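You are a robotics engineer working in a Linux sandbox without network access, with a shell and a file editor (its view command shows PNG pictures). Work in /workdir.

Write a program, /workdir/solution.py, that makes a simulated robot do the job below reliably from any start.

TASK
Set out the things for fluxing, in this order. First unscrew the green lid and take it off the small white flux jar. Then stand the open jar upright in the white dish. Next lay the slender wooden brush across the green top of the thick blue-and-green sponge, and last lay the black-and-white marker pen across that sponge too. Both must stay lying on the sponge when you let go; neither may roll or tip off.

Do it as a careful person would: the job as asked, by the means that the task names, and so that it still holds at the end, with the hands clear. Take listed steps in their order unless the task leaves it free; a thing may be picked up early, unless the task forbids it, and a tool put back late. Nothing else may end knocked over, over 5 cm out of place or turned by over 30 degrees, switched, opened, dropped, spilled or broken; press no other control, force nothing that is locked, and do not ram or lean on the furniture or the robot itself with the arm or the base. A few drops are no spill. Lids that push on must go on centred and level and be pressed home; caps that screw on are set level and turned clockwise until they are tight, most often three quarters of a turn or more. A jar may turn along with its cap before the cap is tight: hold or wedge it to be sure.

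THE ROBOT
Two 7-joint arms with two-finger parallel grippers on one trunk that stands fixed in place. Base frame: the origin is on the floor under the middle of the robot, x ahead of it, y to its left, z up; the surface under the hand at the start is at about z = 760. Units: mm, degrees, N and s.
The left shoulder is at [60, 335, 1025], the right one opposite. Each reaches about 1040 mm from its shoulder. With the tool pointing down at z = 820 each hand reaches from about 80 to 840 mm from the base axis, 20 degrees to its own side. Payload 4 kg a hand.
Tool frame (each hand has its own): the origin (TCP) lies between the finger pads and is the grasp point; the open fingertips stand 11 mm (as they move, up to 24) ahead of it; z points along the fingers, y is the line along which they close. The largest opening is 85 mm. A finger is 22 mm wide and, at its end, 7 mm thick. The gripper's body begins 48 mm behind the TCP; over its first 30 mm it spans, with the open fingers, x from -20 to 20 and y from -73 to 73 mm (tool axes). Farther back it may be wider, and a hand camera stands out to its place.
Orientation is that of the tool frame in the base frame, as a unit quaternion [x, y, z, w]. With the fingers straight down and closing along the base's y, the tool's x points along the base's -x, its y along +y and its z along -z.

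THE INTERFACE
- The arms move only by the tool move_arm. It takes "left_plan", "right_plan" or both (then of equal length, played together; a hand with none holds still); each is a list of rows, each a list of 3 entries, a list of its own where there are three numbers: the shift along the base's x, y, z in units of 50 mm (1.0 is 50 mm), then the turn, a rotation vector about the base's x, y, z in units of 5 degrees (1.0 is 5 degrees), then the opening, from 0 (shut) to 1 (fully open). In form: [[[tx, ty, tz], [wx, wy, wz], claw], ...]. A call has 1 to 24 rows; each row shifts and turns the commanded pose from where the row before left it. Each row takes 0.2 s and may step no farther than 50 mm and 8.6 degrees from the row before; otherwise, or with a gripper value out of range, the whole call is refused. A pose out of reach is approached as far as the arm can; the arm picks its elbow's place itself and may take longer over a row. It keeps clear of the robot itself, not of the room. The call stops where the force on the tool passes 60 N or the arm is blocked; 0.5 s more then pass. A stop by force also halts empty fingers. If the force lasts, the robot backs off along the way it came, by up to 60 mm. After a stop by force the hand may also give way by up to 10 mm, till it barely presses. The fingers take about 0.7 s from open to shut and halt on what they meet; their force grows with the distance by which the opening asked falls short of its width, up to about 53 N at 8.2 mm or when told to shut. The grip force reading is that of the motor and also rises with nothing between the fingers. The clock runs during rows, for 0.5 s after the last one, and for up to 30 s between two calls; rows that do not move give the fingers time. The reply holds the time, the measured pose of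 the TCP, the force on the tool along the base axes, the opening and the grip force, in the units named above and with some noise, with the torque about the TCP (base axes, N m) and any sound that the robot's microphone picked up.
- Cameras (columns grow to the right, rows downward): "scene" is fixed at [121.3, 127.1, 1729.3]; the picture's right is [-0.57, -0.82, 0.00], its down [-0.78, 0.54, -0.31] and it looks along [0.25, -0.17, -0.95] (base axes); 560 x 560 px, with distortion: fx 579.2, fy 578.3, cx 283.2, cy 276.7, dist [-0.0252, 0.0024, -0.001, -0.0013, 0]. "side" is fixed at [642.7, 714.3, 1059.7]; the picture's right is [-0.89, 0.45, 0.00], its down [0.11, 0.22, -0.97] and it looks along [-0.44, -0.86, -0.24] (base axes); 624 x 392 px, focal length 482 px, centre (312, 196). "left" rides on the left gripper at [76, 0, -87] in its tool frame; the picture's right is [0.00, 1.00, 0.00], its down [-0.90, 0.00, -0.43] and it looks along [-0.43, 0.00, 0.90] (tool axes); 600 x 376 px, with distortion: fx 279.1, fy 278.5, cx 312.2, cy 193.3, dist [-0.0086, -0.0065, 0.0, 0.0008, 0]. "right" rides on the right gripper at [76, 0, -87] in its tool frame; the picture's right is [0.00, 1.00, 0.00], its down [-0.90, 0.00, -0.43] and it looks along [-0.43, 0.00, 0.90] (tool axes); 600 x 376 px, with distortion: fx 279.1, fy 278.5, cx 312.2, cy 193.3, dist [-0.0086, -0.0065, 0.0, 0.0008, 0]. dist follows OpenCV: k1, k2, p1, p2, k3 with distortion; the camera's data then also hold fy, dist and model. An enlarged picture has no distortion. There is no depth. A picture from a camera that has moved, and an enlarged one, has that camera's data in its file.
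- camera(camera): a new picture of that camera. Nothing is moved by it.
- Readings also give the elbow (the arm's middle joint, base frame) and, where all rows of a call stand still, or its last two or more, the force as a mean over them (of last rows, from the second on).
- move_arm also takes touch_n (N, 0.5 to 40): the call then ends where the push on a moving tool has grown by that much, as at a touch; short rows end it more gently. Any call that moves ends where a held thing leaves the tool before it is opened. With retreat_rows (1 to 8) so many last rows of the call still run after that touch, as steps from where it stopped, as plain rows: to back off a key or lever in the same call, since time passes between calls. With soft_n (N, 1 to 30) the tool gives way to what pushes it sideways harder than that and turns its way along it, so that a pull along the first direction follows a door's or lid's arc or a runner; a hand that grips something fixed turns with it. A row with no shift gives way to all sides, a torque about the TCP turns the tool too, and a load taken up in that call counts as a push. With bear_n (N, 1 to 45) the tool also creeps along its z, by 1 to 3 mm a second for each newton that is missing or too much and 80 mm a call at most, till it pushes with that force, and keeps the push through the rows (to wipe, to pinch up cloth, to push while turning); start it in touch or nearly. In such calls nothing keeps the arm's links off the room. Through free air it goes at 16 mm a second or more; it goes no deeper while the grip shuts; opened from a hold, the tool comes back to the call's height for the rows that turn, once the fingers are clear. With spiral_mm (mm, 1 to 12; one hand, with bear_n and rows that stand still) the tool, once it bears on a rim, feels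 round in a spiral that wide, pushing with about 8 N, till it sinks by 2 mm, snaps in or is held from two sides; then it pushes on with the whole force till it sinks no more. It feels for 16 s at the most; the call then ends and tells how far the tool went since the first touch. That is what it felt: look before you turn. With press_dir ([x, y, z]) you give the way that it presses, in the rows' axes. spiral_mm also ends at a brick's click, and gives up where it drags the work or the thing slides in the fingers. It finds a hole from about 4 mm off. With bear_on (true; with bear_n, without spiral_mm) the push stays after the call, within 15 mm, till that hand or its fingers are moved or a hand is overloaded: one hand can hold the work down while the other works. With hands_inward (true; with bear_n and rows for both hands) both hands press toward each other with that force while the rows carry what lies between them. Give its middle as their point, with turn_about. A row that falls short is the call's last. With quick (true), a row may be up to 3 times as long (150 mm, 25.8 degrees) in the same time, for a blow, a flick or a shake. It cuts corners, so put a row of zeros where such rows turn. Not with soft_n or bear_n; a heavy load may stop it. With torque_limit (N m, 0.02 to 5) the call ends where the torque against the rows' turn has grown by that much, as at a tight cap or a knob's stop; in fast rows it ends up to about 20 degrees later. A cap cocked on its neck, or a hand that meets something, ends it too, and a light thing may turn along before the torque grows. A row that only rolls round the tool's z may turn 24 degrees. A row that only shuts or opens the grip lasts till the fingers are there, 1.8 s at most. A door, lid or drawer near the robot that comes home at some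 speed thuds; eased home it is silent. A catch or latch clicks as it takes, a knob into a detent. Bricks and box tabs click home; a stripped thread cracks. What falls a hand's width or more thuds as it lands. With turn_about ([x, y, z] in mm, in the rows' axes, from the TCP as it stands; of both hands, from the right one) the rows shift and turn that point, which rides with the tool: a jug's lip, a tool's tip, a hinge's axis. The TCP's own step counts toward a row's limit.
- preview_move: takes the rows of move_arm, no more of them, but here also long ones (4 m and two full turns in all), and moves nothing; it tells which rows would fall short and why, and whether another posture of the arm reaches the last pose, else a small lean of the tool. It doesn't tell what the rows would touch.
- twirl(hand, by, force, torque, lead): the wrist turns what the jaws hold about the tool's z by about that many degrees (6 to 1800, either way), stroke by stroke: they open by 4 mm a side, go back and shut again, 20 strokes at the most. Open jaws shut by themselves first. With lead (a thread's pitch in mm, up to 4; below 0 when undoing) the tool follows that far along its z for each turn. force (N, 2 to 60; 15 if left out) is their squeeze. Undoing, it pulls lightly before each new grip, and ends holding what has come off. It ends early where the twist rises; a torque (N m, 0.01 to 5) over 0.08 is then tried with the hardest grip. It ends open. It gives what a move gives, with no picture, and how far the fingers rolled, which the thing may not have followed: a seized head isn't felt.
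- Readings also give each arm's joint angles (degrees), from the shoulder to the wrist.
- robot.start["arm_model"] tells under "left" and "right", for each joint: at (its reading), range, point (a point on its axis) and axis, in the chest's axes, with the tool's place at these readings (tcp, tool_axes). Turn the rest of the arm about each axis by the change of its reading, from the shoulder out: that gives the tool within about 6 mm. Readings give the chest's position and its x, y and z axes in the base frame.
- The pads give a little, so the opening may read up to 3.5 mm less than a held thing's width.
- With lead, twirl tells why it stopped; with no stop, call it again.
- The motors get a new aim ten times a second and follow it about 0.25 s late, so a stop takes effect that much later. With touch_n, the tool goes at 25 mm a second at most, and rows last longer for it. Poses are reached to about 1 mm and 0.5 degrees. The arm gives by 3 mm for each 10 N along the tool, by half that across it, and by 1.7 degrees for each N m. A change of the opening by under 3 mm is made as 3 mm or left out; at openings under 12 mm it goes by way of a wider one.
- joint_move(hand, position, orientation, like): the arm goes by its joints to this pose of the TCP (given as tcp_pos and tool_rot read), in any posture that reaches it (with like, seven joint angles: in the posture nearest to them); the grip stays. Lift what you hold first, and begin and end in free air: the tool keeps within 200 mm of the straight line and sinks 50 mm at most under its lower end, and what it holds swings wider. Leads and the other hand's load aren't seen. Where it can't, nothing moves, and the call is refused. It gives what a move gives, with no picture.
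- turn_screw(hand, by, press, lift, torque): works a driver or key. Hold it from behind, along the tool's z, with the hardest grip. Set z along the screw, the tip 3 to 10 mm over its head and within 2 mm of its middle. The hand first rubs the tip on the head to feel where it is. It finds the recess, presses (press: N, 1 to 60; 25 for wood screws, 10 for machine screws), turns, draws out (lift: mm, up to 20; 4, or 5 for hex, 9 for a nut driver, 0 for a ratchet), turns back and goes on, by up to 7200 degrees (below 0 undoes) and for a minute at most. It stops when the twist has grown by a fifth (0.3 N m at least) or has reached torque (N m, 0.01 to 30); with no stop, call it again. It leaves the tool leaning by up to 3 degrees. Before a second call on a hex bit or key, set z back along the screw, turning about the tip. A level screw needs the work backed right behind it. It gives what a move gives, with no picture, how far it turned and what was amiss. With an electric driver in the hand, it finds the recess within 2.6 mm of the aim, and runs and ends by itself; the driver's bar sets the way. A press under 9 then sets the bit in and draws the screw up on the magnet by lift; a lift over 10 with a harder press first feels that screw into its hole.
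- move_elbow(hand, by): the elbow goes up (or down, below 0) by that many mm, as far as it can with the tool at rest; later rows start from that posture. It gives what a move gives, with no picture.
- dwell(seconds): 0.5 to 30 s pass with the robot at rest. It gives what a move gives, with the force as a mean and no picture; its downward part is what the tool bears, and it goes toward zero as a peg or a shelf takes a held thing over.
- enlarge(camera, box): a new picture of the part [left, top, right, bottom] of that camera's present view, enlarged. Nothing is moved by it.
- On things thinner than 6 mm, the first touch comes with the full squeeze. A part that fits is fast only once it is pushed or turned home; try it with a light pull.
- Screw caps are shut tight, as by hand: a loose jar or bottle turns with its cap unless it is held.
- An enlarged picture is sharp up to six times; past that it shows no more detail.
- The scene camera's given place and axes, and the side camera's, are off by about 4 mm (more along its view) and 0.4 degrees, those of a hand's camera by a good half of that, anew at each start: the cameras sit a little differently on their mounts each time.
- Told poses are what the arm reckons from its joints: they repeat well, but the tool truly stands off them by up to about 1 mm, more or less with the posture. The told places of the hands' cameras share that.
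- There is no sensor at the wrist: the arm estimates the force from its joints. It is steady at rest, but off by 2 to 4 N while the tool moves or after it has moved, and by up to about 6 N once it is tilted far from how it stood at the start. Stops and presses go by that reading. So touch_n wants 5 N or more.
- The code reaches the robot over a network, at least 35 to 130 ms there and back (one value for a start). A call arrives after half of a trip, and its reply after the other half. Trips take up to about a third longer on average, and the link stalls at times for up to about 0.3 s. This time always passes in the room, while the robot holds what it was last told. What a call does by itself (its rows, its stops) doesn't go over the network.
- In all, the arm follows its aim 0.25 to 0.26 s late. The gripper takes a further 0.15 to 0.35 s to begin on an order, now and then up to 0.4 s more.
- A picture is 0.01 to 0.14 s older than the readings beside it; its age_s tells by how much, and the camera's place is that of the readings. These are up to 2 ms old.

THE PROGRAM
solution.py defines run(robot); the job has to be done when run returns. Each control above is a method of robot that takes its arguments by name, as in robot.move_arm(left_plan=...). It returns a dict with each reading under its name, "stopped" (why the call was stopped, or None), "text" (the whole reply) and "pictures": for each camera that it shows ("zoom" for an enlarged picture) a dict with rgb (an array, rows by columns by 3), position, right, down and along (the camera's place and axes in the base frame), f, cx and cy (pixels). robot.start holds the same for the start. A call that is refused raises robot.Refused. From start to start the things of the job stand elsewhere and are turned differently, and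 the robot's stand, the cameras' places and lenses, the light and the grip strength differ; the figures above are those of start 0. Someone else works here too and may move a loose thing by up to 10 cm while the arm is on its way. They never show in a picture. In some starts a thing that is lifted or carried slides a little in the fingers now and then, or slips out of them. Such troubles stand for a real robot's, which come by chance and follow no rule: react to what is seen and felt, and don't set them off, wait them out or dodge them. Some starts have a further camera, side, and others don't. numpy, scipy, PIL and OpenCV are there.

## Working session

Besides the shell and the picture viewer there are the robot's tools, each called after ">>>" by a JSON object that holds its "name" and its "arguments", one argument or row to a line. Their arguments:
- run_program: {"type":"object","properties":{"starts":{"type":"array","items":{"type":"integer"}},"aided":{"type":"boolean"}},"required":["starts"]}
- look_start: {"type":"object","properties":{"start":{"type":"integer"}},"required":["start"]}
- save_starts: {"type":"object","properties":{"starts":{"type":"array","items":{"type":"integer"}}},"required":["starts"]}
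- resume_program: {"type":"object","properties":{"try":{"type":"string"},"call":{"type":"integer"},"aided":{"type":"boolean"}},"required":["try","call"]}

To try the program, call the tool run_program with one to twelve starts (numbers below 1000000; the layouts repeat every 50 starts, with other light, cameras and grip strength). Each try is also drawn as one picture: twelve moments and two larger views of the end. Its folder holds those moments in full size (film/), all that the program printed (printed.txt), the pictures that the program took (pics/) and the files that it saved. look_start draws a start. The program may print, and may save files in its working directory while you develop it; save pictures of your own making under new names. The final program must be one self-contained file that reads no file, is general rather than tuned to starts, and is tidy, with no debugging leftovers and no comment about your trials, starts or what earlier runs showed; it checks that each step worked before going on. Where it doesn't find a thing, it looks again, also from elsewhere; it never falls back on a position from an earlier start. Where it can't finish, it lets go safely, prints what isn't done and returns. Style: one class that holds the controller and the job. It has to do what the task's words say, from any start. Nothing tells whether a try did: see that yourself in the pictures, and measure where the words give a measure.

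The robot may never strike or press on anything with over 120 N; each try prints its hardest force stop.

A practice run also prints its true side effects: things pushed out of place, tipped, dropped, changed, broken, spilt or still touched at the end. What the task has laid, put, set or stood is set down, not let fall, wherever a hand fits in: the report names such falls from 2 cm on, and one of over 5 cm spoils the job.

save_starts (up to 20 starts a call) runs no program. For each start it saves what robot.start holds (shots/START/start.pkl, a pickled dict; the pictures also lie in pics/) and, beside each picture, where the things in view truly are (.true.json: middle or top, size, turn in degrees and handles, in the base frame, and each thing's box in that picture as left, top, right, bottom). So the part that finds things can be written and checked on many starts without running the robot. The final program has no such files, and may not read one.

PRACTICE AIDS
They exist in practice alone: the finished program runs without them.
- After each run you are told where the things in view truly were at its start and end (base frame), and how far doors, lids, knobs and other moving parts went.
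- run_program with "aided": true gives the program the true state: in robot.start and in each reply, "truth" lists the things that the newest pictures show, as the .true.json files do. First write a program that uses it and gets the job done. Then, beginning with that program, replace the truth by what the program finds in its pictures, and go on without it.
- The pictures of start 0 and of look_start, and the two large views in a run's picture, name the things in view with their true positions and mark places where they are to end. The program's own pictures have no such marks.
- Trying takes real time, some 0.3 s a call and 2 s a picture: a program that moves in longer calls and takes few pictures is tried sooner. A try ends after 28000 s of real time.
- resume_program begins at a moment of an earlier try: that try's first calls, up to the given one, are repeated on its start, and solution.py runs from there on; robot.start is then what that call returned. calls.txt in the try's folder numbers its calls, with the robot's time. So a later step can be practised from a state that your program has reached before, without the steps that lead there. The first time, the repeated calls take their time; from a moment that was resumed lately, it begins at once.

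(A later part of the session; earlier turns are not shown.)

View /tmp/slipsA.png

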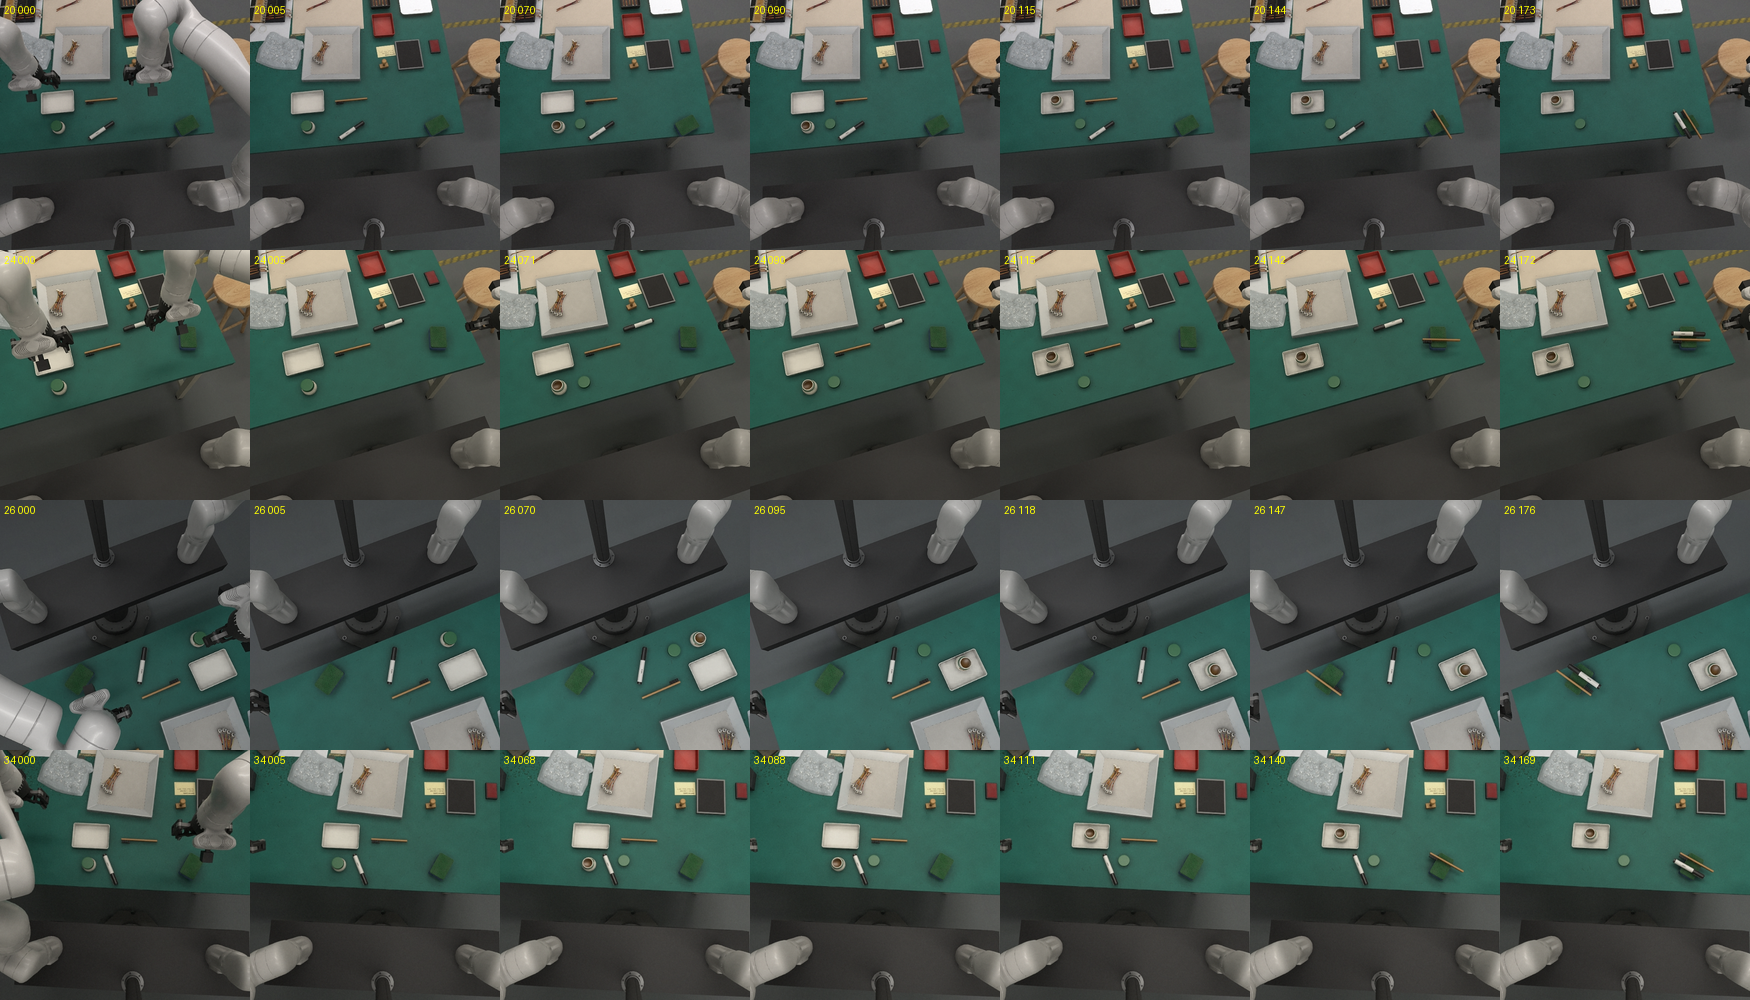

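View /tmp/slipsB.png

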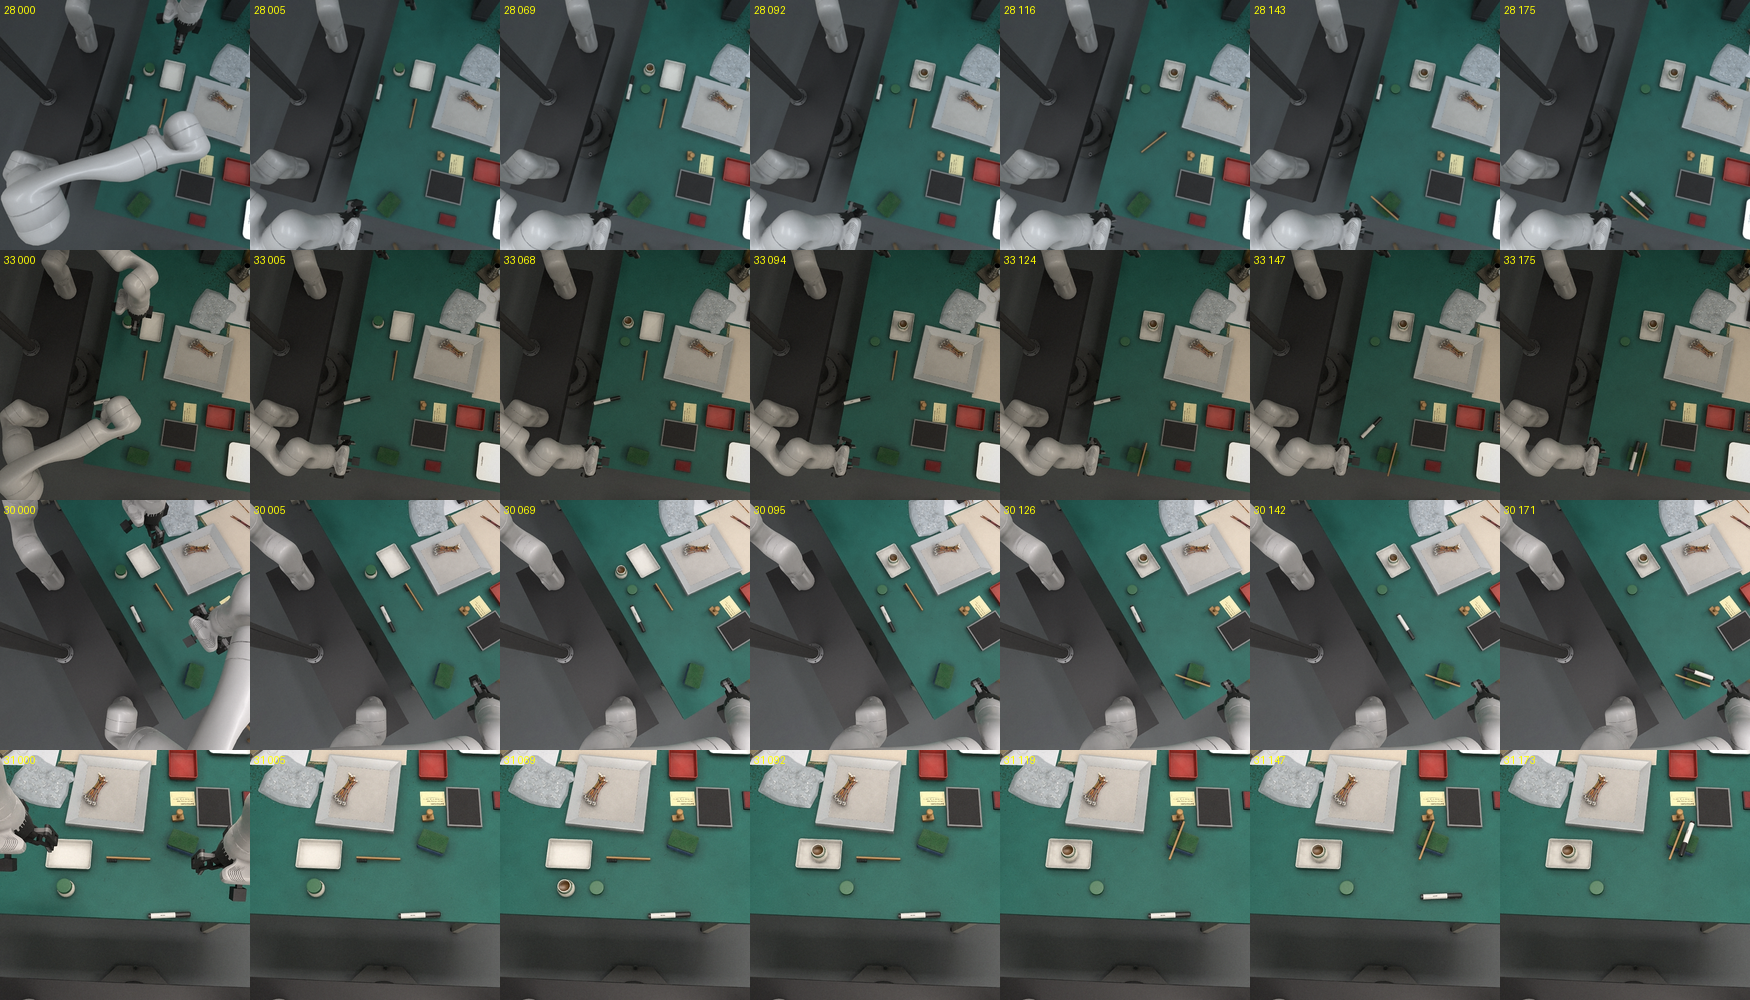

